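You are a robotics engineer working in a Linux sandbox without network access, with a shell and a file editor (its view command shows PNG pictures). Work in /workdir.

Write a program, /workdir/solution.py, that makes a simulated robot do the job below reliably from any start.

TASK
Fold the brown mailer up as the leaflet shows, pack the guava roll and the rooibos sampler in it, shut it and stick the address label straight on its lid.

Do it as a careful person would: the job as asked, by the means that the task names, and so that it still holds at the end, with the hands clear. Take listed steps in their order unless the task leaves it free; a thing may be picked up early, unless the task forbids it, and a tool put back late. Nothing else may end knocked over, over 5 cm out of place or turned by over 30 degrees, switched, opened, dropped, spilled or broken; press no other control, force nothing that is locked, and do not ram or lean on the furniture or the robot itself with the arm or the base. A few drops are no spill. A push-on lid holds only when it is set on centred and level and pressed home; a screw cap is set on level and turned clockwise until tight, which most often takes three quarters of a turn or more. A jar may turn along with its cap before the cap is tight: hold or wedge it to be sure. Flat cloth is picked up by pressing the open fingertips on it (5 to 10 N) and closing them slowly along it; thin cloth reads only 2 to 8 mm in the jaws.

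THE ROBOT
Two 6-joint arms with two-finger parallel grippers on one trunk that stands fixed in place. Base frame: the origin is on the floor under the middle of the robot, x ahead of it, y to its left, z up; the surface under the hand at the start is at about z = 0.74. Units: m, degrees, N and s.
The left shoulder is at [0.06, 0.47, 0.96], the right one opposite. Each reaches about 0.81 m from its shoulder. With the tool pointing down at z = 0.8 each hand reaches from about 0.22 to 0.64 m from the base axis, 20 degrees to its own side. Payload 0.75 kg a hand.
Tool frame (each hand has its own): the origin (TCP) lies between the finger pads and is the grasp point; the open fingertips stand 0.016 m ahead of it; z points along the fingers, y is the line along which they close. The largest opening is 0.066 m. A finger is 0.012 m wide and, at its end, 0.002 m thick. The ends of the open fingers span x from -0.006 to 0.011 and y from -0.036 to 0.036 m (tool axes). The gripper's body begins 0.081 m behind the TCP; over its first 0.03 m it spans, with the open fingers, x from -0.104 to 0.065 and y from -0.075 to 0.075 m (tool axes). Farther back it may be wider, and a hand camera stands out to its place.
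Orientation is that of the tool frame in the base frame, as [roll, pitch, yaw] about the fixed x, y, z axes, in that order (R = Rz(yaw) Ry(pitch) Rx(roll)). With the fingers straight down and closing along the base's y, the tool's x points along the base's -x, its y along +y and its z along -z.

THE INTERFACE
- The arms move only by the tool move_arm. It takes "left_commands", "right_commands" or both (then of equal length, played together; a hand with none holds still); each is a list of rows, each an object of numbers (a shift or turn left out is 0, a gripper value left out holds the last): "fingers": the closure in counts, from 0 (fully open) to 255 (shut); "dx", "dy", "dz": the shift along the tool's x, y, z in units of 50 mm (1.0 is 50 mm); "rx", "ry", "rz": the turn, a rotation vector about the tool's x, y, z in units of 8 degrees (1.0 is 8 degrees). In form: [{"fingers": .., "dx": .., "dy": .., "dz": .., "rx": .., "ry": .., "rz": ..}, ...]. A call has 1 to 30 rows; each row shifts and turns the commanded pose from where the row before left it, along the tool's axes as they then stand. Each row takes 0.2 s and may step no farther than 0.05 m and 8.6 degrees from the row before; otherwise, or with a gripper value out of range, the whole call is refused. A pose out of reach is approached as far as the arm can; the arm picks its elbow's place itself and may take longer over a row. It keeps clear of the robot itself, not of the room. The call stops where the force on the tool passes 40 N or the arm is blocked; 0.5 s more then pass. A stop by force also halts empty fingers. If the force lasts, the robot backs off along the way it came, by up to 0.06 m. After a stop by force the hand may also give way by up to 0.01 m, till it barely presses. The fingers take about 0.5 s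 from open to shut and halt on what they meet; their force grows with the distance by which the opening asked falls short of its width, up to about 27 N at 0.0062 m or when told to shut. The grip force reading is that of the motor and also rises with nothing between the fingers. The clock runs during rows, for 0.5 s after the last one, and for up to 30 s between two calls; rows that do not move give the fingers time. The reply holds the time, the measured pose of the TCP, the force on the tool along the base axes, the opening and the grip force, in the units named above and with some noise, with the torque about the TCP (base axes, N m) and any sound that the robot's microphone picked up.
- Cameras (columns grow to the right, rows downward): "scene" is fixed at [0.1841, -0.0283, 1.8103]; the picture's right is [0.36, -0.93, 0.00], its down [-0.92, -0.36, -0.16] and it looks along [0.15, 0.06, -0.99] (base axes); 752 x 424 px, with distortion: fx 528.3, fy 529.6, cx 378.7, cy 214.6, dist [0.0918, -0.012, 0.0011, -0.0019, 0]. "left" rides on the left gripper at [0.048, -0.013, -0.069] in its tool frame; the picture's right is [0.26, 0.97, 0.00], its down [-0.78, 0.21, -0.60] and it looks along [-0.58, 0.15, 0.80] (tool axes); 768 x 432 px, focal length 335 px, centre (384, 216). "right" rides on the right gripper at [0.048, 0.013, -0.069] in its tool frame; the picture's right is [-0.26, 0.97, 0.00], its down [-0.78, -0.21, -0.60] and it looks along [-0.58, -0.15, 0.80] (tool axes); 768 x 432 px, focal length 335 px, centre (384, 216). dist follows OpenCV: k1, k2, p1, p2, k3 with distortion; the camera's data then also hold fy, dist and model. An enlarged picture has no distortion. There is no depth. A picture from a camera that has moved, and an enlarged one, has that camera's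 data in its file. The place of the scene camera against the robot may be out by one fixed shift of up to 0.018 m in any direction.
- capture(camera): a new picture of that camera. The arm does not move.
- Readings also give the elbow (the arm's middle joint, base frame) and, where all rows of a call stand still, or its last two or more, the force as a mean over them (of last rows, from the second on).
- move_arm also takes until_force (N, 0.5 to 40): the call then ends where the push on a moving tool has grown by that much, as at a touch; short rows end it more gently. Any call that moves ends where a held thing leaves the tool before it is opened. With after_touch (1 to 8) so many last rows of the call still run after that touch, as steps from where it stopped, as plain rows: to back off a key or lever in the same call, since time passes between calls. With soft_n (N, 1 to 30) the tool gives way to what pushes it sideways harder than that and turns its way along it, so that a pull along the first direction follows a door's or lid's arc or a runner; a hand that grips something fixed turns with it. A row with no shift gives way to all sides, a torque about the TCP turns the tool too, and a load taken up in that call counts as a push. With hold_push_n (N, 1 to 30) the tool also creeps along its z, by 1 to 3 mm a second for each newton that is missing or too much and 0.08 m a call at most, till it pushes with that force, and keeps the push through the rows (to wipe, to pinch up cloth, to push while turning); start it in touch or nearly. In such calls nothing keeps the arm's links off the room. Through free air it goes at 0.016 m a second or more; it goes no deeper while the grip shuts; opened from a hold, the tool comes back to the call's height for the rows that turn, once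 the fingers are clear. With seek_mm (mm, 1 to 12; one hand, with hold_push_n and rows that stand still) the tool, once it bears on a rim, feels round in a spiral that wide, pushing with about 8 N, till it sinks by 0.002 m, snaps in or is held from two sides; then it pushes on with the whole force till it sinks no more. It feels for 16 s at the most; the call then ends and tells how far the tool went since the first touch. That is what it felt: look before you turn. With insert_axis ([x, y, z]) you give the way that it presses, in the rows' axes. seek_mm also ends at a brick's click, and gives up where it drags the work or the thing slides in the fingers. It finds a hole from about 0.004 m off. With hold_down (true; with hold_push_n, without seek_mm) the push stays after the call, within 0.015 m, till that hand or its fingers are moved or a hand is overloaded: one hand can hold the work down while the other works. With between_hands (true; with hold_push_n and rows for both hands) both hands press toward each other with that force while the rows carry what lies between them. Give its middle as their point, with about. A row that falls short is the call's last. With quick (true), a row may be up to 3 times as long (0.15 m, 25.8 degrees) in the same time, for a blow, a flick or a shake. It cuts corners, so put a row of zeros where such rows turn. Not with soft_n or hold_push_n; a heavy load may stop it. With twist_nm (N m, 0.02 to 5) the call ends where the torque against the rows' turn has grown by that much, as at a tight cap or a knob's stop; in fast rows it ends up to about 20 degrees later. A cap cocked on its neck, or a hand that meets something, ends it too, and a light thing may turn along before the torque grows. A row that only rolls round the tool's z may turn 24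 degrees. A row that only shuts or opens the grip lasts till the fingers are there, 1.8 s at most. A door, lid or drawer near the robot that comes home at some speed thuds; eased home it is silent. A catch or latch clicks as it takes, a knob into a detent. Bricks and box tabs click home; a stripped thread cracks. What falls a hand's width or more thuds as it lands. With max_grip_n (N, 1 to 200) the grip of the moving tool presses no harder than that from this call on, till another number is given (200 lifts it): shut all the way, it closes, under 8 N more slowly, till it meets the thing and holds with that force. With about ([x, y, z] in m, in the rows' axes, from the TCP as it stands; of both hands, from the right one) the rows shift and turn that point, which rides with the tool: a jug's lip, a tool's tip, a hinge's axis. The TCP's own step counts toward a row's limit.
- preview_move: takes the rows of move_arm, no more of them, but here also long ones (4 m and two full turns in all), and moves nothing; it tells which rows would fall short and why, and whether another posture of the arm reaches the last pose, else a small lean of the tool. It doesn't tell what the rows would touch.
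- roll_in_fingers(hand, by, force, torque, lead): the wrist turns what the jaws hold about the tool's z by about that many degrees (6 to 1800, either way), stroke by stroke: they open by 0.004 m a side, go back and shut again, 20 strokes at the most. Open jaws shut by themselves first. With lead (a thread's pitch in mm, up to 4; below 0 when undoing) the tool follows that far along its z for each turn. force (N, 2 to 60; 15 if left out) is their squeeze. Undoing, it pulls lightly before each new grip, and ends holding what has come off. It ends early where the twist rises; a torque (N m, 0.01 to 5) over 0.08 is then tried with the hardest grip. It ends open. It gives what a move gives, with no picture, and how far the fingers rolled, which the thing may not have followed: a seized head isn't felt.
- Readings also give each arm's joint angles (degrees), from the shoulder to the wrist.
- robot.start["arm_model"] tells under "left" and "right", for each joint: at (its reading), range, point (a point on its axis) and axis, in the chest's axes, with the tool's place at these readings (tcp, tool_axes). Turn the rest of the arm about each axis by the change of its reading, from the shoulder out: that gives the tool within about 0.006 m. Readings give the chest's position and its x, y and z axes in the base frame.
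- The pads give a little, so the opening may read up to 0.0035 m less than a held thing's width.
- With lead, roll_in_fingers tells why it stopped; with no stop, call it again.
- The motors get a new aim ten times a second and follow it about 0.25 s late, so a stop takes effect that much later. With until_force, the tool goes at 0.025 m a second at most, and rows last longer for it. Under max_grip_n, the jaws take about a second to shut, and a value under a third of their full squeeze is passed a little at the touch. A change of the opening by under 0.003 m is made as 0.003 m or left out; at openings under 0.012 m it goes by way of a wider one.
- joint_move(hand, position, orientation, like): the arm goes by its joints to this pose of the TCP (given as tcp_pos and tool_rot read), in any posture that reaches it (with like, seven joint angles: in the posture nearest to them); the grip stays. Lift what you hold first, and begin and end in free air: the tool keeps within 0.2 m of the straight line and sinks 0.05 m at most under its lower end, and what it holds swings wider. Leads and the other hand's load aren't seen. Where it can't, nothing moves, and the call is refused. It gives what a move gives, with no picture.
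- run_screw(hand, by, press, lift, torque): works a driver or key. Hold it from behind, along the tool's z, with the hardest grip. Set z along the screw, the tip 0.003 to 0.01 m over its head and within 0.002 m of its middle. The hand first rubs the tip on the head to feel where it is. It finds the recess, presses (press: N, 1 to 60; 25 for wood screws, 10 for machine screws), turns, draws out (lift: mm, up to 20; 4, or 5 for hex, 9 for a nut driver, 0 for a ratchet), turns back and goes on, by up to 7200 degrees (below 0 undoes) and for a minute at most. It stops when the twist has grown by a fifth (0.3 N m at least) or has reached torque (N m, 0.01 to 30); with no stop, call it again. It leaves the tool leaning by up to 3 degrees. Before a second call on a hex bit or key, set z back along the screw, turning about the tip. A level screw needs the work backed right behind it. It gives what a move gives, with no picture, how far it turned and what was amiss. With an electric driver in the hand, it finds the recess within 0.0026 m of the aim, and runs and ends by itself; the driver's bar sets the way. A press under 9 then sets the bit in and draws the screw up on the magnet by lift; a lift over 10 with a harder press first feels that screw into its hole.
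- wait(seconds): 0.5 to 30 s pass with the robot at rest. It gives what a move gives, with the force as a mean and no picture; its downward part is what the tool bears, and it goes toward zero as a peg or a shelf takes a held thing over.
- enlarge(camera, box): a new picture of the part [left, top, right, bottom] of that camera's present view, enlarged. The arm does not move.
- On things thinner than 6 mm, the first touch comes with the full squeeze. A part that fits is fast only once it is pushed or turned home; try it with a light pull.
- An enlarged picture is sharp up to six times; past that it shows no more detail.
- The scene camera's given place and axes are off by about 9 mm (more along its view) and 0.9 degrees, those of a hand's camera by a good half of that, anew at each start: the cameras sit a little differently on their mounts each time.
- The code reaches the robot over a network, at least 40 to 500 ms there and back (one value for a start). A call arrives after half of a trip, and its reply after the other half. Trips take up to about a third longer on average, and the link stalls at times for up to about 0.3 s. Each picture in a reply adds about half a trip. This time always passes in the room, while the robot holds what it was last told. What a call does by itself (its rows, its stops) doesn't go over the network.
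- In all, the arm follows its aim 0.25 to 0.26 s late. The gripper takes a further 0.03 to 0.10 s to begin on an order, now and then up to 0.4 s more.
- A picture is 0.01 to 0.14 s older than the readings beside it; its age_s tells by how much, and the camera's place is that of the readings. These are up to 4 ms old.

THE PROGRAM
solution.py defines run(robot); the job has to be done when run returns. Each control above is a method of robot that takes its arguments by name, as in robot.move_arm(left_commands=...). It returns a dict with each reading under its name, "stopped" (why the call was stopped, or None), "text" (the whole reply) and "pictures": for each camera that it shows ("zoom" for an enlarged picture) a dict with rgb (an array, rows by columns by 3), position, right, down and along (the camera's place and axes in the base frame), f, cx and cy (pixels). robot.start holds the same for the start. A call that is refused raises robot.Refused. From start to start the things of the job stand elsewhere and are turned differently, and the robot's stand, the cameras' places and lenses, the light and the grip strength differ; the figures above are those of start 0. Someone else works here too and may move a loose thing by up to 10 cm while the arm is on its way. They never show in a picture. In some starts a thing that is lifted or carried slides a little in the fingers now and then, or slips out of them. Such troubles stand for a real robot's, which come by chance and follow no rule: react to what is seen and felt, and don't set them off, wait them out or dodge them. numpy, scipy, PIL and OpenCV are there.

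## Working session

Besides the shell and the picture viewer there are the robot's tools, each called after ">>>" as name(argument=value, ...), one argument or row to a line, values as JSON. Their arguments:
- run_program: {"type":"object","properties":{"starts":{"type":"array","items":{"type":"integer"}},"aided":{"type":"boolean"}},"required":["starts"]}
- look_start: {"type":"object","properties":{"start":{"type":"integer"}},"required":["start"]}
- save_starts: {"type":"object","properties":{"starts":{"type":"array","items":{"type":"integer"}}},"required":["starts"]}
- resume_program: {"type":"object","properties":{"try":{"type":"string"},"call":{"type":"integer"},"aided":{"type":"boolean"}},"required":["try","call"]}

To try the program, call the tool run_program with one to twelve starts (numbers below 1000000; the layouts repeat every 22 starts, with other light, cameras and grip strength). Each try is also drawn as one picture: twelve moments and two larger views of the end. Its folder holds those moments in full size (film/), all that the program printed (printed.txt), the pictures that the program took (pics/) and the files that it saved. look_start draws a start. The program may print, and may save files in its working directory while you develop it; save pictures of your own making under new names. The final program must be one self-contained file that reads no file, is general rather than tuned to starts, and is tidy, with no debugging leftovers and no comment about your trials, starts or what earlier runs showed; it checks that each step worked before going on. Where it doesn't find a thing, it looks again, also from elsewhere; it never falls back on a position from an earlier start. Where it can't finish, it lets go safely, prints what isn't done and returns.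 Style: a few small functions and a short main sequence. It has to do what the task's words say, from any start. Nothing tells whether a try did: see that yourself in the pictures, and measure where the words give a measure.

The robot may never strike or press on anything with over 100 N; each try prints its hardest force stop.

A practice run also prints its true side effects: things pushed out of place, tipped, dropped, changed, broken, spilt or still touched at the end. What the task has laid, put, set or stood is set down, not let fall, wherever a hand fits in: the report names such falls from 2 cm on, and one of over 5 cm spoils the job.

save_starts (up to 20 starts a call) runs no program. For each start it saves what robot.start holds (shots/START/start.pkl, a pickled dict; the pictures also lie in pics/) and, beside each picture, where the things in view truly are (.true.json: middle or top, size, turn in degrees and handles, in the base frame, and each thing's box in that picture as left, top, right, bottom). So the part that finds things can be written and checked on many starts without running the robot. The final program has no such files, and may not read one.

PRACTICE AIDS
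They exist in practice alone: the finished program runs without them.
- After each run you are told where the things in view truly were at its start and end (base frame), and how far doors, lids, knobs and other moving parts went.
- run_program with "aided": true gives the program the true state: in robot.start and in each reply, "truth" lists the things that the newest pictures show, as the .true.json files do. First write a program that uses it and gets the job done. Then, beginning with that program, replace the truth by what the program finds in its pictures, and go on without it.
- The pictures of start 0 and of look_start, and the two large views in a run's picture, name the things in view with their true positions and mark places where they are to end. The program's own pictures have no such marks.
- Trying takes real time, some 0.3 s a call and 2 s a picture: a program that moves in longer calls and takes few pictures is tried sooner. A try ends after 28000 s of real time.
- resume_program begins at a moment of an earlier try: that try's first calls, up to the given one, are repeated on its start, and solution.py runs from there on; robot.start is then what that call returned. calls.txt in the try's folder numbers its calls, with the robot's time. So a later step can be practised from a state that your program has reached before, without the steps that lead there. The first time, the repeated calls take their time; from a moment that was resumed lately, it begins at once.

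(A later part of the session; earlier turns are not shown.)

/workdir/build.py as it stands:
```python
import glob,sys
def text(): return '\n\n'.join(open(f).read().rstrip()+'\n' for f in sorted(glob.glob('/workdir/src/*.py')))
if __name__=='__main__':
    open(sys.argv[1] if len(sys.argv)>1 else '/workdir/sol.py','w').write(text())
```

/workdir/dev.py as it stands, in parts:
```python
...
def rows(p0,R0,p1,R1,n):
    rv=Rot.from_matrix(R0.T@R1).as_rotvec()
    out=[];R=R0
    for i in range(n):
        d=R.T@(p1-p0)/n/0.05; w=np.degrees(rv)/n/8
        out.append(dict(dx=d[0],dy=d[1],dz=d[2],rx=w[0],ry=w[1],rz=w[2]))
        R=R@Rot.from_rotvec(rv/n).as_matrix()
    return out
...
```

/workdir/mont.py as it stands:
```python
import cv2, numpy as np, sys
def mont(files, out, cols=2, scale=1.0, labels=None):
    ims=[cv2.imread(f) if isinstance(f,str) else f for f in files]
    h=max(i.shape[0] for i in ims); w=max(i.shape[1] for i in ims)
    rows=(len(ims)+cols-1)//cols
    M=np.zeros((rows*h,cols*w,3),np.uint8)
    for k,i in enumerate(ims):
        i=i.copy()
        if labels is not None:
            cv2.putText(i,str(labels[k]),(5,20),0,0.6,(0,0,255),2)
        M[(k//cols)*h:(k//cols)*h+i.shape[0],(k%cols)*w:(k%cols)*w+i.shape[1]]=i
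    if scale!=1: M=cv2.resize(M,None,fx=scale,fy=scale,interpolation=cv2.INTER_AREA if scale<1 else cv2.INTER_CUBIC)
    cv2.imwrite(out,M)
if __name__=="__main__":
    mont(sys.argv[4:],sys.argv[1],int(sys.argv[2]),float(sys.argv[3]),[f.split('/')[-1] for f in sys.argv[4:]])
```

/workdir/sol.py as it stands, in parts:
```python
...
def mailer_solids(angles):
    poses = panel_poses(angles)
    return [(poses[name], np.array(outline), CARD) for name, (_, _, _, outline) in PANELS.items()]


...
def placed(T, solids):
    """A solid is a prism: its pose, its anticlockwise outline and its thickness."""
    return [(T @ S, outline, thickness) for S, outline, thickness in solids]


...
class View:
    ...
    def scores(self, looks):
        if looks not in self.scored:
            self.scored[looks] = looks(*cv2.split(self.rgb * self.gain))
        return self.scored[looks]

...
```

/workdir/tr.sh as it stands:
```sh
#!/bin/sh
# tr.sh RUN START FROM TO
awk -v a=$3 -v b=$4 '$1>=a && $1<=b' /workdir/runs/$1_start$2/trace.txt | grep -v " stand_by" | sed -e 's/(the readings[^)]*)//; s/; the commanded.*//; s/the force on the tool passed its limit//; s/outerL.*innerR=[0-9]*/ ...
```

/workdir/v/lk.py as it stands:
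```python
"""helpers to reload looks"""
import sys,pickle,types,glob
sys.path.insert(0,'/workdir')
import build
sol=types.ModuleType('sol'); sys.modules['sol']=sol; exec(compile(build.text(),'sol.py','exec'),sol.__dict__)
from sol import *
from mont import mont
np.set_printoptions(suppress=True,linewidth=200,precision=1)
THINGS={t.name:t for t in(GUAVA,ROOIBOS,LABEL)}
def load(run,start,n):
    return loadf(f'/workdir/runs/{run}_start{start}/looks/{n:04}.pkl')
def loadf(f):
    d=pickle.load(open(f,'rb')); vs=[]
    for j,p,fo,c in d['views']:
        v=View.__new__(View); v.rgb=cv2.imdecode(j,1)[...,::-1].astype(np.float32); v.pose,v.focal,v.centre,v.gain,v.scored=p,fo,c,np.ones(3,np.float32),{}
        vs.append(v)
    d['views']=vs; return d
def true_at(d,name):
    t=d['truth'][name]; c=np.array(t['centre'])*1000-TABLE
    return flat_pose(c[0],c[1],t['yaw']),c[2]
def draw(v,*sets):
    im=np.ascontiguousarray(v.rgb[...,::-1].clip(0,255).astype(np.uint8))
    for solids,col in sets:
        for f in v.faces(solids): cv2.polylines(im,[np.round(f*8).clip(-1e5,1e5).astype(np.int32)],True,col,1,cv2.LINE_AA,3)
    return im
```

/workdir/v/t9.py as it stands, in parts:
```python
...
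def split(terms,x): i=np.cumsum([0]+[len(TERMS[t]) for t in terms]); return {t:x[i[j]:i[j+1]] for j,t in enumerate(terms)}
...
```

```bash
cd /workdir && ./tr.sh 074 227 385 410 130; ./tr.sh 074 233 482 506 130;  ./tr.sh 074 233 587 606 130; ./tr.sh 074 231 463 497 130; grep -n "heard" runs/074_start231/calls.txt | head; sed -n 468,472p runs/074_start231/calls.txt | cut -c1-200
```

```text
385 guide:751 L(-90,-7,15)e(0,1,2)F(-7,-8,-5)g8.4 B(-4,-6,3,-0)t1 LiW=110 
387 squeez:1196 L(-90,-7,15)e(0,1,2)F(5,5,-6)g8.4 B(-4,-6,3,-0)t1 
389 guide:751 L(-88,-5,13)e(2,3,7)F(-2,-2,6)g8.4 B(-2,-4,2,-0) 
391 guide:751 L(-88,-4,13)e(2,4,7)F(2,4,20)g8.4 B(-1,-4,2,-0) 
393 squeez:1199 L(-88,-4,12)e(0,-0,-0)F(6,6,9)g8.4 B(-1,-4,2,-0) 
395 squeez:1200 L(-88,-4,10)e(-0,-0,-2)F(3,3,1)g30.4 B(-12,-5,1,-1) LiW=90 LoW=88 
397 squeez:1202 L(-89,-5,100)e(-1,-1,3)F(-4,-3,-7)g29.6 B(-12,-6,1,-0) LWT=50 LiW=64 LoW=51 
399 press:763 L(-89,-9,74)e(-1,-1,3)F(3,5,4)g0.0 B(-12,-6,1,-0) 
401 press:765 L(-88,-8,65)e(0,-0,2)F(1,1,6)g0.0 B(-12,-6,1,-0) 
403 press:771 L(-85,-8,64)e(3,-0,1)F(-8,-11,14)g0.0 B(-12,-6,1,-0) LWT=47 LbE=94 LiW=71 LoW=54 
405 press:771 L(-84,-8,64)e(4,-0,1)F(-3,-6,21)g0.0 B(-12,-6,1,-0) LWT=44 LiW=74 
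407 lock_s:1209 L(-88,-7,103)e(0,1,0)F(-3,-5,-7)g0.0 B(-15,-7,1,-0) LiW=65 LoW=51 
409 press:763 L(-87,-6,71)e(1,2,0)F(4,5,4)g0.0 B(-15,-7,1,-0) LWT=49 
482 guide:751 L(-92,-9,13)e(-2,-1,0)F(6,6,-2)g8.5 B(-0,1,2,1) LiW=111 
484 squeez:1196 L(-92,-9,13)e(-2,-1,0)F(9,10,-1)g8.8 B(-0,1,2,1)t1 
486 guide:751 L(-92,-7,11)e(-2,1,5)F(-11,-9,6)g8.8 B(1,2,1,-0) 
488 guide:751 L(-92,-7,10)e(-2,1,4)F(-2,-1,18)g8.8 B(1,2,1,-0) 
490 squeez:1199 L(-92,-7,10)e(-0,-0,0)F(-6,-6,4)g8.8 B(1,2,2,-0) 
492 squeez:1200 L(-94,-7,11)e(-2,-0,0)F(-7,-7,1)g30.9 B(-12,3,2,-0) LWT=62 LiW=95 LoW=88 
494 squeez:1202 L(-92,-6,97)e(-0,1,2)F(-2,-1,-7)g28.2 B(-9,2,1,-0) LWT=44 LiW=66 LoW=52 
496 press:763 L(-87,-7,77)e(1,1,6)F(3,3,4)g0.0 B(-9,2,1,-0) 
498 press:765 L(-88,-8,67)e(1,0,4)F(0,1,7)g0.0 B(-9,2,1,-0) LWT=47 LiW=72 LoW=49 
500 press:771 L(-86,-8,66)e(3,0,3)F(4,3,14)g0.0 B(-9,2,1,-0) LbE=93 
502 press:771 L(-86,-8,66)e(3,0,3)F(0,-1,20)g0.0 B(-9,2,1,-0) LWT=42 LiW=77 
504 lock_s:1209 L(-89,-8,103)e(-0,-0,0)F(-1,-1,-8)g0.0 B(-13,-1,1,-0) LiW=66 
506 press:763 L(-89,-9,72)e(-1,-1,1)F(-6,-5,3)g0.0 B(-13,-1,1,-0) 
587 guide:751 L(-92,-8,9)e(-2,-0,-4)F(6,5,-5)g8.8 B(-0,-4,1,4) 
589 squeez:1196 L(-92,-9,9)e(-2,-1,-4)F(10,4,-6)g9.2 B(-0,-5,1,4) 
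591 guide:751 L(-92,-9,9)e(-2,-1,3)F(-7,-7,8)g9.2 B(-0,-5,1,4) 
593 guide:751 L(-92,-9,4)e(-2,-1,-2)F(-7,-6,16)g9.5 B(-0,-5,1,4) LWT=66 
595 squeez:1199 L(-92,-9,4)e(-0,-0,-0)F(-3,-4,7)g9.2 B(-0,-5,1,4) LiW=113 
597 squeez:1200 L(-94,-9,3)e(-2,0,-1)F(-13,-9,5)g29.6 B(-0,-5,1,4) LiW=107 
599 squeez:1202 L(-92,-8,89)e(0,0,0)F(-2,-1,-8)g30.3 B(-0,-5,1,4) LG=8 LWT=43 LiW=69 LoW=52 
601 press:763 L(-89,-7,75)e(-0,1,4)F(3,2,4)g0.0 B(-0,-5,1,4) 
603 press:765 L(-88,-8,64)e(1,0,1)F(5,3,8)g0.0 B(-0,-5,1,4) LiW=72 
605 press:771 L(-88,-8,64)e(1,0,1)F(-0,0,16)g0.0 B(-0,-5,1,4) 
463 squeez:1196 L(-92,-6,13)e(-2,2,0)F(6,9,-2)g8.5 B(-2,6,2,-0) 
465 guide:751 L(-91,-5,12)e(-1,3,6)F(-14,-18,6)g8.8 B(-1,7,1,-0) 
467 guide:751 L(-92,-6,7)e(-2,2,1)F(-3,-4,14)g9.0 B(-2,7,1,1) LWT=79 LiW=101 
469 squeez:1199 L(-92,-6,7)e(0,-0,-0)F(-5,-8,6)g8.8 B(-2,7,1,1) 
471 squeez:1200 L(-93,-7,5)e(-1,-0,-2)F(8,10,1)g29.5 B(-2,7,1,1) bW=87 fW=88 
473 squeez:1202 L(-92,-5,93)e(-0,1,1)F(-3,-3,-7)g29.5 B(-2,7,1,1) 
475 press:763 L(-87,-7,76)e(1,1,5)F(5,5,5)g0.0 B(-2,7,1,1) 
477 press:765 L(-88,-8,64)e(1,-0,1)F(2,3,6)g0.0 B(-2,7,1,1) 
479 press:771 L(-88,-9,62)e(0,-1,-1)F(3,2,13)g0.0 B(-3,7,2,-0) LiW=98 
481 press:771 L(-88,-9,61)e(0,-1,-2)F(2,3,19)g0.0 B(-3,6,2,-0) LWT=86 LiW=94 
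483 press:771 L(-88,-9,60)e(0,-1,-3)F(-7,-10,20)g0.0 B(-3,6,2,-0) LWT=91 LiW=89 
485 lock_s:1209 L(-88,-9,104)e(0,-1,1)F(-3,-3,-6)g0.0 B(-7,2,1,1) 
487 press:763 L(-88,-9,75)e(0,-1,4)F(5,5,5)g0.0 B(-7,2,1,1) 
489 press:765 L(-92,-10,61)e(-3,-2,-2)F(-10,-12,3)g0.0 B(-7,2,1,1) 
491 press:771 L(-91,-10,60)e(-3,-2,-3)F(-3,-6,14)g0.0 B(-7,2,1,1) 
493 press:771 L(-91,-10,60)e(-3,-2,-3)F(-12,-19,22)g0.0 B(-7,2,1,1) LWT=94 LiW=86 
495 press:771 L(-90,-10,60)e(0,0,0)F(2,1,1)g0.0 B(-10,3,1,1)  STOP stopped in row 1 (left hand):  at 40 N 
495 !! Trying to fold the left side: stopped in row 1 (left hand):  at 40 N 
497 let_go:796 L(-91,-11,60)e(-1,-1,0)F(-16,-20,-0)g0.0 B(-10,3,1,1) 
468 663.9 s preview_move
469 664.8 s move_arm
470 665.0 s preview_move
471 666.3 s move_arm
472 666.5 s preview_move
```

```bash
cd /workdir && ./tr.sh 074 234 175 325 150 | sed 's/wallb=/wb=/'; ls runs/074_start234/ runs/074_start234/looks | tr '\n' ' '
```

```text
175 survey:835 R(24,19,138)e(1,1,-2)F(-10,5,-4)g66.0 B(0,-1,2,-1) 
178 survey:835 R(35,41,89)e(2,2,-1)F(11,-9,0)g66.0 B(0,-1,2,-1) 
181 survey:835 R(173,52,69)e(0,1,-1)F(-7,10,-5)g66.0 B(0,-1,2,-1) 
184 survey:838 R(462,-42,268)e(0,0,-2)F(1,9,4)g66.0 B(0,-1,2,-1) 
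185 CAL -0.4 1.1 0.3 [-0.9 -0.1 -0.2  2.2  0.5 -3.1] [-0.1 -0.4  0.7  1.6 -1.7  1.6] [2.4 0.8 1.3 1.2 1.3 1.9 2.7 1.6 0.6 1.7 2.8 1.7 1.1 1.1 1.8 3.4 
185 ## 4 raise the back wall t=263 box (322,-40,-91)
188 raise_:1011 LOOK [-0.4  1.1  0.4] 0.69 wb=0 |
190 pinch_:973 R(37,184,108)e(2,-1,-2)F(8,-10,3)g0.0 B(0,-1,2,-1) 
192 press:763 R(35,186,11)e(0,1,-2)F(8,-9,6)g0.0 B(0,-1,2,-1) 
194 press:765 R(34,186,6)e(-1,1,1)F(6,-9,8)g0.0 B(0,-1,2,0) 
196 press:771 R(33,187,6)e(-2,2,1)F(-2,0,14)g0.0 B(-1,-1,2,0) 
198 press:771 R(33,187,6)e(-2,2,1)F(-5,6,14)g0.0 B(-1,-1,2,0) 
200 press:771 R(34,187,6)e(-1,2,1)F(-5,7,18)g0.0 B(-1,-1,2,0) 
203 pinch_:976 LOOK [0.5 1.6 0.2] 0.6 wb=0 lid=-0 |
205 pinch_:977 L(-112,178,92)e(-1,-0,-1)F(-16,-15,0)g66.0 B(1,-3,2,0) 
207 rub_up:776 L(-111,180,13)e(0,1,1)F(4,5,4)g66.0 B(1,-3,2,0) 
209 rub_up:778 L(-112,179,3)e(-1,0,3)F(-7,-6,8)g65.8 B(1,-3,2,0) 
211 rub_up:779 L(-97,183,4)e(-10,4,3)F(-27,-22,11)g66.0 B(1,-2,2,-1) 
213 rub_up:781 L(-90,184,42)e(3,1,5)F(11,21,-4)g66.0 B(-1,-1,2,-1) LG=36 
215 pinch_:979 L(-109,179,53)e(-2,1,-1)F(14,17,-4)g66.0 B(-1,-1,2,-1) LG=13 
217 pinch_:980 L(-110,179,112)e(-2,0,-1)F(-1,-4,-7)g66.0 B(-1,-1,2,-1) 
220 pinch_:982 L(-131,185,113)e(-3,0,-2)F(7,15,-5)g66.0 B(-1,-1,2,-1) 
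222 pinch_:983 L(-126,184,31)e(-2,-0,-1)F(-7,-12,5)g66.0 B(-1,-1,2,-1) 
224 pinch_:984 L(-88,186,40)e(-6,1,-4)F(-10,-13,5)g66.0 B(-1,-1,2,-1) LG=31 
226 pinch_:985 L(-102,187,23)e(-2,2,4)F(-12,-15,12)g1.9 B(-2,0,2,-2) LG=44 
228 pinch_:987 R(38,185,53)e(2,0,-2)F(-6,10,-8)g0.0 B(-2,1,2,-2) 
230 crease:995 R(-9,-69,50)e(1,3,-0)F(3,-0,-6)g0.0 B(-2,1,2,-2) 
232 press:763 R(-9,-69,11)e(1,3,-1)F(-4,2,4)g0.0 B(-2,1,2,-2) 
234 press:765 R(-8,-73,4)e(2,-1,-0)F(8,-2,7)g0.0 B(-2,1,2,-2) 
236 press:771 R(-8,-73,3)e(2,-1,-1)F(7,-3,18)g0.0 B(-2,1,2,-2) 
238 crease:997 L(-113,103,183)e(-5,4,-5)F(3,13,-9)g1.9 B(-2,-17,43,-2)t47 LG=3 LoW=3 RoW=4 bW=5 fW=47 
239 crease:999 B(-2,-17,43,-2)t47 
241 crease:1000 L(-108,164,106)e(-2,-0,6)F(-7,-10,1)g1.8 B(-1,-3,24,-2)t23 LG=21 bW=1 fW=23 
243 crease:1001 R(-9,-71,52)e(1,1,-2)F(2,-1,-7)g0.0 B(-0,-3,24,-2)t23 RoW=1 
245 crease:1003 L(-103,178,42)e(-1,-1,-1)F(-9,-14,6)g1.8 B(14,9,2,3)t1 LG=37 Lid=8 bW=5 
250 crease:1006 LOOK [-1.1  1.2  0.2] 0.53 wb=7 lid=7 wallf=22 wingL=34 | LG=37 Lid=8 bW=5
252 raise_:1014 R(199,-0,98)e(-1,-0,-2)F(6,-10,1)g65.7 B(1,-1,2,-0) 
254 press:763 R(199,-2,11)e(-1,-2,-1)F(-1,3,4)g65.7 B(1,-1,2,-0) 
256 press:765 R(198,-2,3)e(-2,-2,-1)F(-2,3,5)g65.7 B(1,-1,2,-0) 
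258 press:771 R(198,-2,3)e(-2,-2,-1)F(1,-5,16)g65.6 B(1,-1,2,-0) 
260 press:771 R(198,-1,3)e(-2,-1,-1)F(2,-2,24)g65.2 B(1,-1,2,-0) 
262 press:771 R(198,-1,3)e(-2,-1,-1)F(-3,2,27)g65.2 B(1,-1,2,-0) 
264 raise_:1016 L(-110,125,113)e(-3,2,1)F(7,11,-8)g1.8 B(2,-7,9,2)t3 LG=4 bW=45 
266 raise_:1018 L(-111,67,130)e(-4,4,-0)F(5,12,-8)g1.8 B(1,-7,4,2)t2 LG=-5 
269 raise_:1020 LOOK [-0.6  7.2 -1.4] None wb=86 lid=7 wallf=22 wingL=-4 | LG=-5 Lid=8
269 !! Trying to raise the back wall: the mailer is not to be made out
271 let_go:796 L(-112,66,130)e(-4,3,-0)F(5,12,-7)g1.8 B(2,-7,4,2)t2 
273 let_go:798 L(-111,66,130)e(-4,3,-0)F(-1,-1,-0)g26.9 B(2,-7,5,2)t2 LG=18 Lid=5 
275 let_go:800 L(-182,68,146)e(-2,-2,-2)F(5,11,-8)g26.8 B(1,-7,2,2) LG=13 LoW=0 
279 let_go:796 R(198,-2,3)e(-2,-2,-1)F(3,-6,9)g65.5 B(1,-7,2,2) 
281 let_go:800 R(199,-2,76)e(-1,-2,-3)F(1,-3,-8)g65.7 B(2,-8,2,2) 
286 raise_:1011 LOOK [0.2 1.6 0.2] 0.56 wb=36 lid=-1 wallf=23 wingL=12 | LG=13
288 pinch_:973 R(37,184,106)e(2,-1,-4)F(6,-13,2)g0.0 B(-0,-2,2,0) Lid=0 
290 press:763 R(36,184,12)e(1,-1,-1)F(8,-12,6)g0.0 B(-0,9,34,0)t35 
292 press:765 R(33,185,7)e(-2,0,2)F(7,-12,8)g0.0 B(-0,11,35,0)t36 
294 press:771 R(33,185,6)e(-2,-0,1)F(2,-6,14)g0.0 B(-0,11,35,0)t36 Tuck=4 
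296 press:771 R(33,185,6)e(-2,0,1)F(0,1,16)g0.0 B(-0,11,35,0)t36 
299 pinch_:976 LOOK [  0.2 -11.4   0.4] None wb=0 lid=0 wallf=23 wingL=12 | LG=13 Tuck=4 bW=36
299 !! Trying to raise the back wall: the mailer is not to be made out
301 let_go:796 L(-260,9,160)e(-3,1,-0)F(-1,2,-6)g65.8 B(-0,11,35,0)t36 
305 let_go:796 R(32,185,6)e(-3,0,1)F(-1,2,6)g0.0 B(-0,11,35,0)t36 
307 let_go:800 R(77,161,60)e(0,-0,-2)F(-6,12,-6)g0.0 B(-0,7,35,-2)t35 Tuck=1 
312 raise_:1011 LOOK [ 0.7 -7.4  1.8] None wb=0 lid=0 wallf=23 wingL=12 |
312 !! Trying to raise the back wall: the mailer is not to be made out
314 let_go:796 L(-259,2,159)e(-3,1,-1)F(9,9,-1)g65.8 B(-0,7,35,-2)t35 
318 let_go:796 R(254,-42,159)e(1,-0,-1)F(-6,11,-1)g66.0 B(-0,7,35,-2)t35 
323 raise_:1011 LOOK [ 0.7 -7.4  1.8] None wb=0 lid=0 wallf=23 wingL=12 |
323 !! Trying to raise the back wall: the mailer is not to be made out
325 let_go:796 L(-259,2,159)e(-3,1,-1)F(9,9,-1)g65.8 B(-0,7,35,-2)t35 
runs/074_start234/: calls.txt ck ck0.pkl ck1.pkl ck2.pkl ck3.pkl ck4.pkl film film.png looks pics printed.txt sol.py solution.py trace.txt  runs/074_start234/looks: 0041.pkl 0045.pkl 0049.pkl 0061.pkl 0065.pkl 0077.pkl 0185.pkl 0188.pkl 0203.pkl 0250.pkl 0269.pkl 0286.pkl 0299.pkl 0312.pkl 0323.pkl 
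```

```bash
cd /workdir/v && cat > t_show.py <<'E'
from lk import *
run=sys.argv[1]; rows=[]
for a in sys.argv[2:]:
    s,n=map(int,a.split(':')); d=load(run,s,n); box,ang=d['after']; S=placed(box,mailer_solids(ang))
    rows.append(np.hstack([cv2.resize(draw(v,(S,(0,255,0))),(560,315),interpolation=cv2.INTER_AREA) for v in d['views']]))
    rows.append(np.hstack([cv2.resize(cv2.cvtColor((v.scores(card_looks).clip(-1,1)*127+128).astype(np.uint8),cv2.COLOR_GRAY2BGR),(560,315),interpolation=cv2.INTER_AREA) for v in d['views']]))
cv2.imwrite('/tmp/m.png',np.vstack(rows))
E
python t_show.py 074 234:188 234:269
```

```text
(no output)
```

View /tmp/m.png

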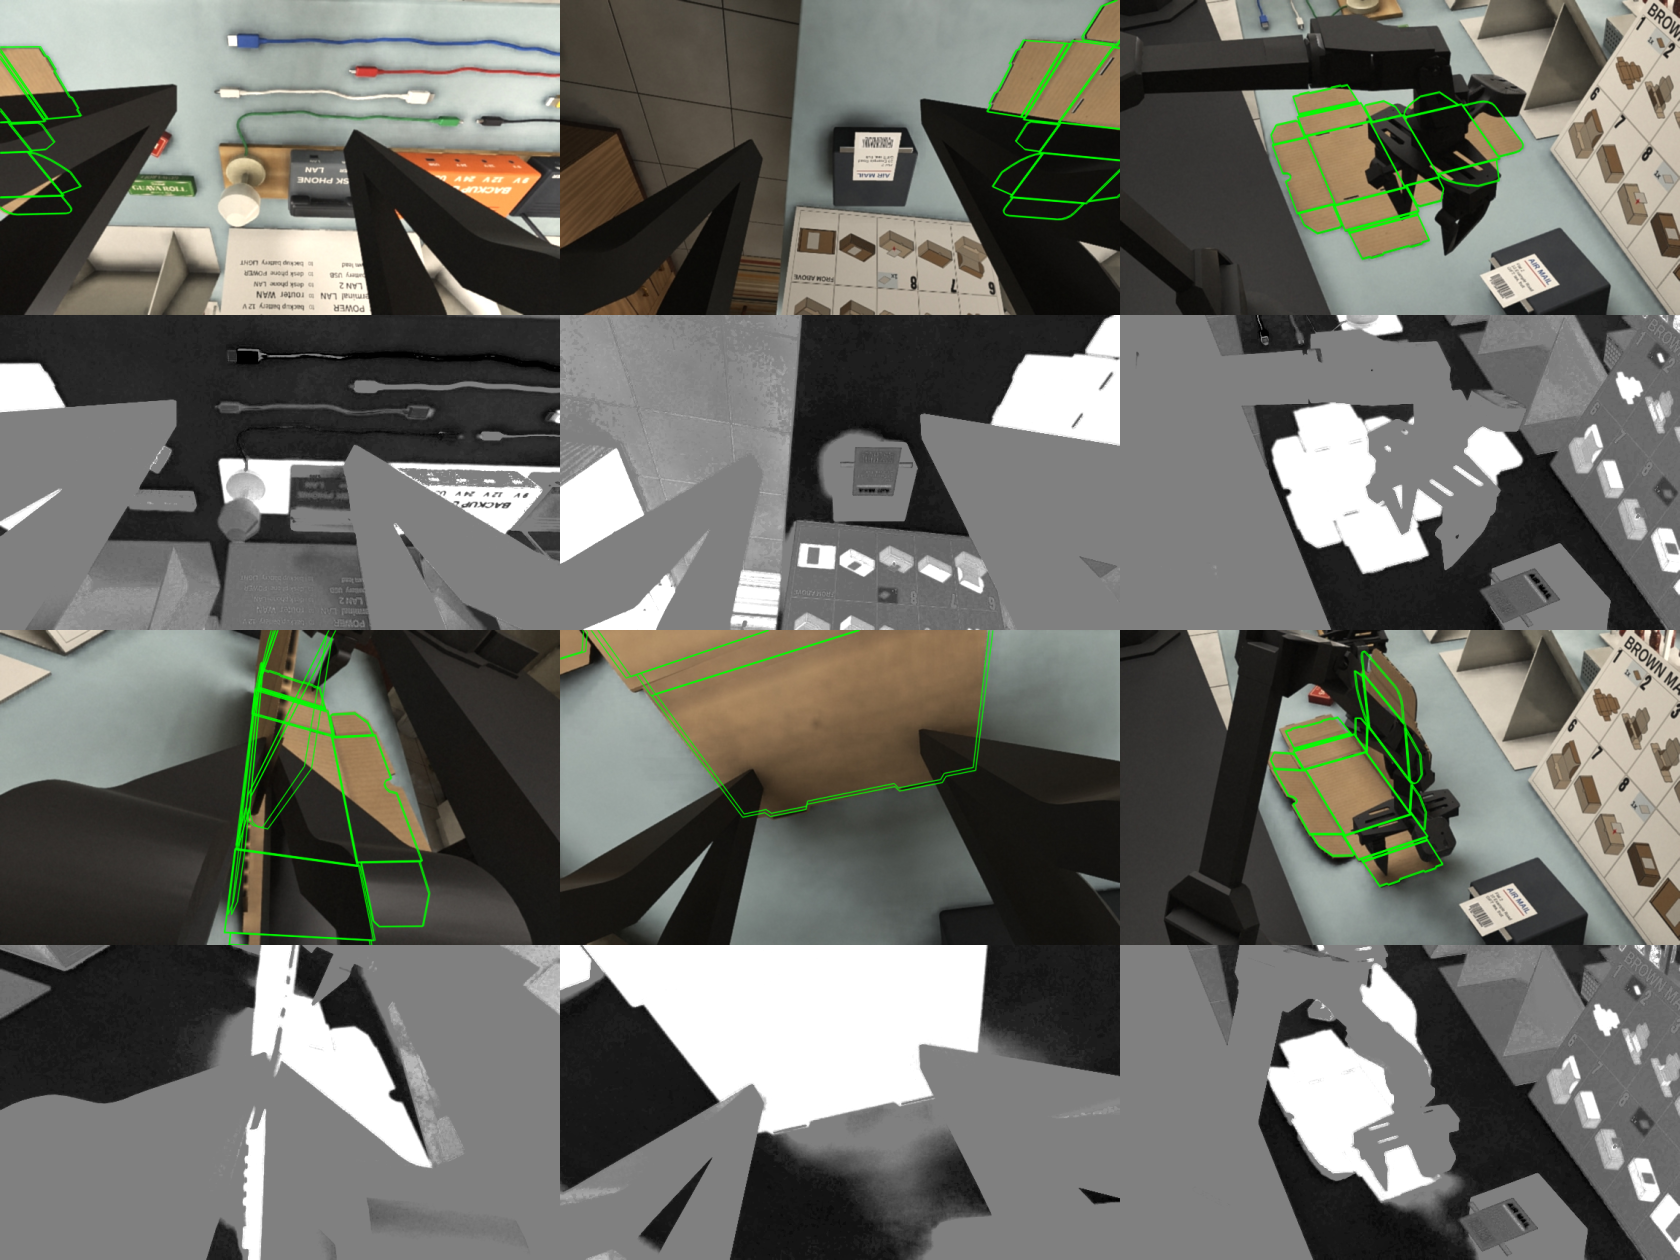

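```bash
cd /workdir && for s in 220 223 224 226 227 228 229 230 231 233 235; do echo == $s; a=$(grep "## 4" runs/074_start$s/trace.txt | cut -d' ' -f1); e=$(grep "## 5" runs/074_start$s/trace.txt | cut -d' ' -f1); ./tr.sh 074 $s $a $e 100 | grep "rub_up:7\(78\|79\|81\)\|pinch_:9\(76\|79\|84\|85\)" | sed -e 's/^[0-9]* //; s/rub_up:7/r/; s/pinch_:9/p/; s/g6[56].[0-9]//; s/wallb.*//; s/ L(/(/' | grep -v "^r78" | tr '\n' ' ' | sed 's/p76/\np76/g' | sed 's/B([^)]*)//2g'; echo; done
```

```text
== 220

p76 LOOK [ 1.6 -2.2  0. ] 0.85  r79(-98,184,2)e(-11,5,2)F(-25,-17,10) B(-3,3,2,-1)  r81(-91,185,39)e(3,1,2)F(3,11,-4)  LG=32  p79(-108,179,52)e(-1,1,-2)F(10,16,-6)  LG=17  p84(-85,184,42)e(-3,0,-2)F(-10,-11,6)  LG=36  p85(-102,188,23)e(-2,2,4)F(-14,-15,14)g1.9  LG=43  
== 223

p76 LOOK [ 0.3 -3.4  0.2] 0.86  r79(-98,183,4)e(-11,4,3)F(-20,-20,11) B(-0,3,2,-0)  r81(-80,178,42)e(13,-4,5)F(1,1,-7)   p79(-111,179,53)e(-4,0,-0)F(8,13,-6)   p84(-86,184,43)e(-4,-1,-2)F(-6,-12,5)   p85(-104,189,18)e(-4,3,-2)F(-3,-5,4)g0.0   
p76 LOOK [-0.3 -3.2  0. ] 0.86  r79(-98,183,3)e(-10,5,3)F(-22,-21,11) B(0,3,2,-1)  r81(-78,177,42)e(15,-5,5)F(-2,-3,-5)   p79(-109,179,53)e(-1,0,-0)F(10,18,-5)   p84(-83,183,42)e(-1,-1,-2)F(-6,-13,6)   p85(-102,187,17)e(-2,1,-2)F(-5,-14,6)g0.0   
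p76 LOOK [-0.4 -3.3  0.2] 0.85  r79(-98,183,4)e(-11,5,3)F(-20,-20,8) B(0,3,2,-1)  r81(-91,183,41)e(2,1,3)F(-9,-7,-2)  LG=34  p79(-110,179,53)e(-2,1,-0)F(10,18,-6)  LG=15  p84(-87,186,42)e(-5,1,-2)F(-8,-14,5)  LG=34  p85(-104,188,23)e(-4,2,4)F(-10,-17,12)g1.9  LG=43  
== 224

p76 LOOK [-2.  -0.7  0.5] 0.77  r79(-97,182,2)e(-10,3,2)F(-24,-18,12) B(2,1,2,-1)  r81(-83,174,37)e(9,-7,0)F(-1,-3,-7)  LG=5  p79(-110,179,51)e(-2,0,-2)F(10,16,-5)   p84(-88,184,40)e(-6,0,-4)F(-10,-12,4)  LG=32  p85(-102,185,21)e(-2,-1,2)F(-10,-16,12)g2.1  LG=44  
== 226

p76 LOOK [-1.6  7.1 -0.2] 0.8  r79(-98,187,3)e(-11,9,3)F(-23,-21,11) B(1,-6,2,-1)  r81(-95,189,31)e(-1,2,-7)F(-11,-6,-6)  LG=22  p79(-108,180,49)e(-0,1,-4)F(10,17,-6)  LG=15  p84(-84,187,44)e(-2,3,0)F(-9,-14,5)  LG=39  p85(-104,190,25)e(-4,4,6)F(-15,-22,12)g2.0  LG=44  
== 227

p76 LOOK [ 4.9  8.2 -0.7] 0.79  r79(-99,184,4)e(-11,5,3)F(-24,-20,10) B(-5,-7,2,1)  r81(-79,178,44)e(15,-5,7)F(-3,-4,-7)  LG=6  p79(-108,180,54)e(-0,2,1)F(12,20,-4)   p84(-89,186,41)e(-7,2,-3)F(-11,-14,4)  LG=31  p85(-103,188,23)e(-3,2,4)F(-9,-14,10)g1.8  LG=44  
== 228

p76 LOOK [-1.8 -4.7 -0.2] 0.88  r79(-97,187,2)e(-10,9,1)F(-12,-8,7) B(-0,6,2,-0)  r81(-89,188,41)e(3,2,4)F(5,15,-5)  LG=36  p79(-110,182,53)e(-2,4,-0)F(13,22,-4)  LG=13  p84(-87,189,42)e(-5,5,-2)F(-11,-15,4)  LG=35  p85(-103,192,24)e(-3,6,5)F(-10,-17,11)g1.9  LG=44  
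== 229

p76 LOOK [ 3.1 -3.7 -0.1] 0.88  r79(-98,183,4)e(-10,4,3)F(-23,-20,11) B(-3,5,2,-0)  r81(-90,184,40)e(3,1,3)F(-8,-3,-5)  LG=33  p79(-108,181,53)e(-1,2,-1)F(11,17,-6)  LG=17  p84(-85,185,41)e(-3,1,-3)F(-9,-13,6)  LG=33  p85(-101,186,23)e(-1,1,4)F(-10,-15,12)g2.0  LG=43  
== 230

p76 LOOK [-1.5  1.5  0.3] 0.86  r79(-97,183,3)e(-10,4,2)F(-24,-17,12) B(2,-0,2,-1)  r81(-90,183,40)e(3,1,3)F(1,10,-4)  LG=34  p79(-109,180,53)e(-1,1,-0)F(8,12,-6)  LG=18  p84(-84,185,43)e(-2,1,-2)F(-10,-10,5)  LG=37  p85(-102,188,24)e(-2,3,5)F(-13,-16,14)g1.9  LG=44  
== 231

p76 LOOK [-0.6 -4.7 -0.3] 0.78  r79(-98,184,4)e(-10,5,3)F(-23,-20,12) B(-0,7,2,-1)  r81(-91,185,37)e(2,2,0)F(-1,6,-4)  LG=30  p79(-108,180,51)e(-1,1,-2)F(11,15,-5)  LG=13  p84(-82,184,44)e(0,-0,-1)F(-7,-13,5)   p85(-100,186,20)e(0,0,1)F(-6,-11,5)g0.0   
p76 LOOK [-1.4 -5.  -0.5] 0.77  r79(-97,181,3)e(-10,3,3)F(-22,-21,10) B(0,5,2,-0)  r81(-85,176,37)e(7,-4,0)F(-2,0,-8)  LG=43  p79(-110,178,51)e(-3,-1,-2)F(10,17,-4)  LG=21  p84(-86,185,44)e(-4,1,-1)F(-9,-13,4)  LG=37  p85(-102,190,23)e(-2,4,4)F(-14,-21,12)g2.2  LG=44  
== 233

p76 LOOK [-0.8 -1.6  0.5] 0.88  r79(-98,186,4)e(-11,8,3)F(-27,-21,9) B(-0,3,2,-1)  r81(-84,182,39)e(9,-4,1)F(13,16,-6)  LG=5  p79(-111,181,51)e(-4,3,-3)F(14,20,-5)   p84(-104,201,43)e(-22,17,-1)F(-25,-14,9)  LG=15  p85(-114,203,31)e(-14,18,12)F(-24,-16,16)g0.0  LG=33  
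p76 LOOK [-0.2 -1.6  0.5] 0.85  r79(-94,185,5)e(-6,6,4)F(-23,-15,9)g0.0 B(0,2,2,-1)  r81(-79,176,37)e(10,-8,-0)F(5,5,-7)g0.0  LG=10  p79(-110,179,49)e(-2,1,-4)F(16,19,-6)g0.0   p84(-83,185,46)e(-1,0,2)F(-10,-13,5)g0.0   p85(-100,186,21)e(-0,0,2)F(-8,-13,6)g0.0   
p76 LOOK [-0.1 -1.8  0.5] 0.87  r79(-97,186,4)e(-10,7,4)F(-30,-20,10) B(-1,4,2,-1)  r81(-83,186,40)e(9,0,3)F(16,21,-5)  LG=44  p79(-109,181,52)e(-1,2,-1)F(15,19,-6)  LG=24  p84(-85,187,43)e(-3,3,-1)F(-11,-13,5)  LG=36  p85(-101,188,22)e(-1,2,3)F(-12,-15,9)g2.0  LG=44  
== 235

p76 LOOK [ 0.3 -1.4 -0.9] 0.8  r79(-98,185,4)e(-10,6,3)F(-25,-20,9) B(-0,1,2,0)  r81(-81,177,39)e(12,-7,2)F(10,13,-5)  LG=3  p79(-110,180,51)e(-3,1,-2)F(12,19,-5)   p84(-105,199,39)e(-23,15,-5)F(-25,-17,9)  LG=12  p85(-117,203,27)e(-17,18,8)F(-21,-14,14)g0.0  LG=29  
p76 LOOK [ 0.2 -0.5 -0.9] 0.83  r79(-95,183,4)e(-8,4,3)F(-22,-25,7) B(-1,1,2,1)  r81(-75,178,42)e(15,-5,5)F(-2,-2,-2)  LG=54  p79(-109,180,53)e(-1,1,0)F(12,23,-4)  LG=25  p84(-85,185,42)e(-3,1,-2)F(-8,-16,5)  LG=36  p85(-103,188,24)e(-3,3,5)F(-12,-17,13)g1.9  LG=44  
```

```bash
cd /workdir && for s in 231 234 235; do a=$(grep "## 2" runs/074_start$s/trace.txt | cut -d' ' -f1); e=$(grep "## 3" runs/074_start$s/trace.txt | cut -d' ' -f1); ./tr.sh 074 $s $a $e 150 | grep -v press; done; ./tr.sh 074 233 174 192 150
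```

```text
64 find:888 SPOT rooib True (494,256,-72) true (495,256,9,-71,0)
64 ## 2 lay the mailer square t=111 box (370,-87,-136)
67 square:942 L(-119,13,114)e(-3,-2,1)F(-0,-28,-1)g0.0 R(116,86,113)e(0,2,-0)F(10,-1,1)g0.0 B(-2,4,1,1) 
83 square:944 L(-124,-166,4)e(-3,7,0)F(-2,16,8)g0.0 R(-3,50,4)e(5,9,0)F(20,4,22)g0.0 B(-33,-79,1,38) 
85 square:947 L(-122,-173,4)e(-5,7,0)F(-3,14,10)g0.0 R(-9,47,4)e(4,14,0)F(21,7,23)g0.0 B(-34,-83,1,40) 
87 square:947 L(-122,-173,4)e(-6,7,0)F(-4,14,12)g0.0 R(-9,46,4)e(4,19,0)F(17,11,21)g0.0 B(-34,-83,1,40) 
89 square:948 L(-123,-175,91)e(-1,-2,-3)F(0,-3,-8)g0.0 R(-8,48,92)e(1,2,-2)F(3,-1,-7)g0.0 B(-34,-84,2,40) 
92 !! Trying to lay the mailer square: the mailer did not come along
94 let_go:796 L(-257,-59,158)e(-1,-0,-2)F(8,10,-2)g66.0 B(1,4,2,0) 
98 let_go:796 R(252,-5,158)e(2,-1,-2)F(-7,7,-1)g66.0 B(1,4,2,0) 
103 square:942 L(-118,84,112)e(-2,0,-1)F(-11,-14,-1)g0.0 R(120,86,114)e(4,2,1)F(11,-9,0)g0.0 B(1,4,2,0) 
119 square:944 L(-126,68,4)e(3,9,0)F(10,16,11)g0.0 R(103,85,5)e(2,2,1)F(14,-8,13)g0.0 B(-3,-2,2,4) 
121 square:947 L(-129,59,4)e(4,9,0)F(11,18,11)g0.0 R(100,83,5)e(1,1,1)F(8,-4,9)g0.0 B(-4,-6,2,6) 
123 square:947 L(-130,58,4)e(4,8,0)F(10,16,11)g0.0 R(100,83,5)e(-1,1,1)F(5,-2,10)g0.0 B(-4,-7,2,6) 
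125 square:948 L(-129,62,92)e(1,3,-2)F(-2,-1,-7)g0.0 R(98,82,93)e(-1,-1,-2)F(2,-3,-7)g0.0 B(-5,-7,2,6) 
128 ## 3 measure the mailer t=170 box (321,5,-91)
77 find:888 SPOT rooib True (408,254,48) true (407,259,9,-132,0)
77 ## 2 lay the mailer square t=132 box (357,-89,-128)
80 square:942 L(-118,14,113)e(-2,-1,0)F(-4,-22,-1)g0.0 R(114,86,114)e(-2,2,1)F(7,-2,2)g0.0 B(1,-1,1,-0) 
96 square:944 L(-125,-110,4)e(-8,8,0)F(0,17,10)g0.0 R(31,85,4)e(7,6,0)F(19,-0,22)g0.0 B(-21,-45,2,29) 
98 square:947 L(-122,-118,5)e(-13,8,1)F(-5,13,12)g0.0 R(26,83,4)e(8,11,0)F(23,3,23)g0.0 B(-21,-49,1,31) 
100 square:947 L(-122,-118,5)e(-18,8,1)F(-9,9,14)g0.0 R(25,83,4)e(10,16,0)F(23,7,24)g0.0 B(-21,-49,1,31) 
102 square:948 L(-127,-118,94)e(-5,0,-1)F(-1,-3,-7)g0.0 R(26,85,94)e(1,2,-1)F(2,-2,-6)g0.0 B(-21,-50,2,31) 
105 !! Trying to lay the mailer square: the mailer did not come along
107 let_go:796 L(-254,-62,160)e(-3,0,0)F(8,9,-2)g66.0 B(0,-2,2,-0) 
111 let_go:796 R(256,-0,159)e(1,0,-1)F(-8,9,-2)g66.0 B(0,-2,2,-0) 
116 square:942 L(-120,84,112)e(-4,-0,-1)F(-11,-13,-0)g0.0 R(118,85,112)e(2,1,-1)F(10,-9,1)g0.0 B(0,-2,2,-0) 
130 square:944 L(-126,65,5)e(-0,8,1)F(12,16,9)g0.0 R(109,87,4)e(4,2,0)F(12,-9,15)g0.0 B(0,-9,2,4) 
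132 square:947 L(-128,59,4)e(-2,9,0)F(11,17,9)g0.0 R(106,87,4)e(6,4,0)F(13,-7,15)g0.0 B(0,-11,2,5) 
134 square:947 L(-128,58,4)e(-5,10,0)F(4,14,11)g0.0 R(106,88,4)e(8,6,0)F(16,-7,17)g0.0 B(0,-11,2,5) 
136 square:948 L(-132,60,94)e(-3,2,-0)F(-1,-2,-7)g0.0 R(108,90,93)e(2,2,-1)F(1,-1,-6)g0.0 B(-1,-11,2,5) 
139 ## 3 measure the mailer t=188 box (322,-39,-91)
52 find:888 SPOT rooib True (536,278,31) true (533,281,9,-148,0)
52 ## 2 lay the mailer square t=82 box (356,-126,-127)
55 square:942 L(-120,16,113)e(-4,1,-0)F(-6,-26,-1)g0.0 R(114,84,114)e(-2,0,1)F(9,-3,1)g0.0 B(-2,1,1,1) 
71 square:944 L(-164,-138,5)e(-3,9,1)F(2,16,6)g0.0 R(-10,55,5)e(7,8,1)F(19,1,22)g0.0 B(-60,-68,1,30) 
73 square:947 L(-163,-147,4)e(-6,9,0)F(-1,13,8)g0.0 R(-17,52,5)e(7,13,1)F(21,4,22)g0.0 B(-62,-73,1,32) 
75 square:947 L(-163,-147,4)e(-8,9,0)F(-4,13,8)g0.0 R(-17,52,5)e(6,18,1)F(14,9,23)g0.0 B(-62,-73,1,32) 
77 square:948 L(-165,-147,93)e(-2,0,-2)F(0,-2,-8)g0.0 R(-18,54,95)e(-1,2,0)F(1,-1,-8)g0.0 B(-62,-74,2,32) 
80 !! Trying to lay the mailer square: the mailer did not come along
82 let_go:796 L(-260,-60,157)e(-2,0,-3)F(8,9,-4)g65.9 B(-1,1,2,1) 
86 let_go:796 R(250,-7,159)e(1,1,-1)F(-7,8,-2)g65.5 B(-1,1,2,1) 
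91 square:942 L(-119,84,113)e(-3,-0,-0)F(-10,-13,-1)g0.0 R(117,85,113)e(1,1,-0)F(9,-8,2)g0.0 B(-1,1,2,1) 
107 square:944 L(-127,65,5)e(3,7,1)F(12,17,7)g0.0 R(106,85,5)e(5,4,1)F(10,-4,19)g0.0 B(-3,-7,1,4) 
109 square:947 L(-131,57,4)e(2,6,0)F(11,16,8)g0.0 R(102,84,5)e(7,6,1)F(12,-5,19)g0.0 B(-5,-11,2,5) 
111 square:947 L(-132,57,4)e(1,6,0)F(8,10,8)g0.0 R(102,84,5)e(8,8,1)F(9,2,20)g0.0 B(-5,-11,2,5) 
113 square:948 L(-133,57,92)e(-2,0,-3)F(-1,-2,-7)g0.0 R(103,86,94)e(1,2,-1)F(2,-2,-7)g0.0 B(-6,-11,2,5) 
116 ## 3 measure the mailer t=136 box (322,-27,-91)
174 pinch_:984 L(-104,201,43)e(-22,17,-1)F(-25,-14,9)g66.0 B(-3,9,2,-4) LG=15 
176 pinch_:985 L(-114,203,31)e(-14,18,12)F(-24,-16,16)g0.0 B(-4,12,2,-5) LG=33 
176 !! Trying to raise the back wall: the fingers do not have the wing
178 let_go:796 L(-116,202,22)e(-16,17,2)F(-16,-8,9)g0.0 B(-4,12,2,-5) LG=23 
180 let_go:800 L(-126,175,44)e(0,0,0)F(-7,-13,5)g0.0 B(7,-1,2,2)  STOP stopped in row 6 (right hand):  at 40 N 
182 let_go:796 R(32,187,9)e(-4,3,4)F(1,-2,-6)g0.0 B(7,-1,2,2) 
184 let_go:800 R(70,169,92)e(-8,10,29)F(-7,10,-7)g0.0 B(7,-1,2,2) 
189 raise_:1011 LOOK [-0.5 -1.6  0.7] 0.93 wallb=4 lid=-5 | LG=22
191 pinch_:973 R(34,185,118)e(-1,0,8)F(8,-11,2)g0.0 B(1,2,2,-0) 
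```

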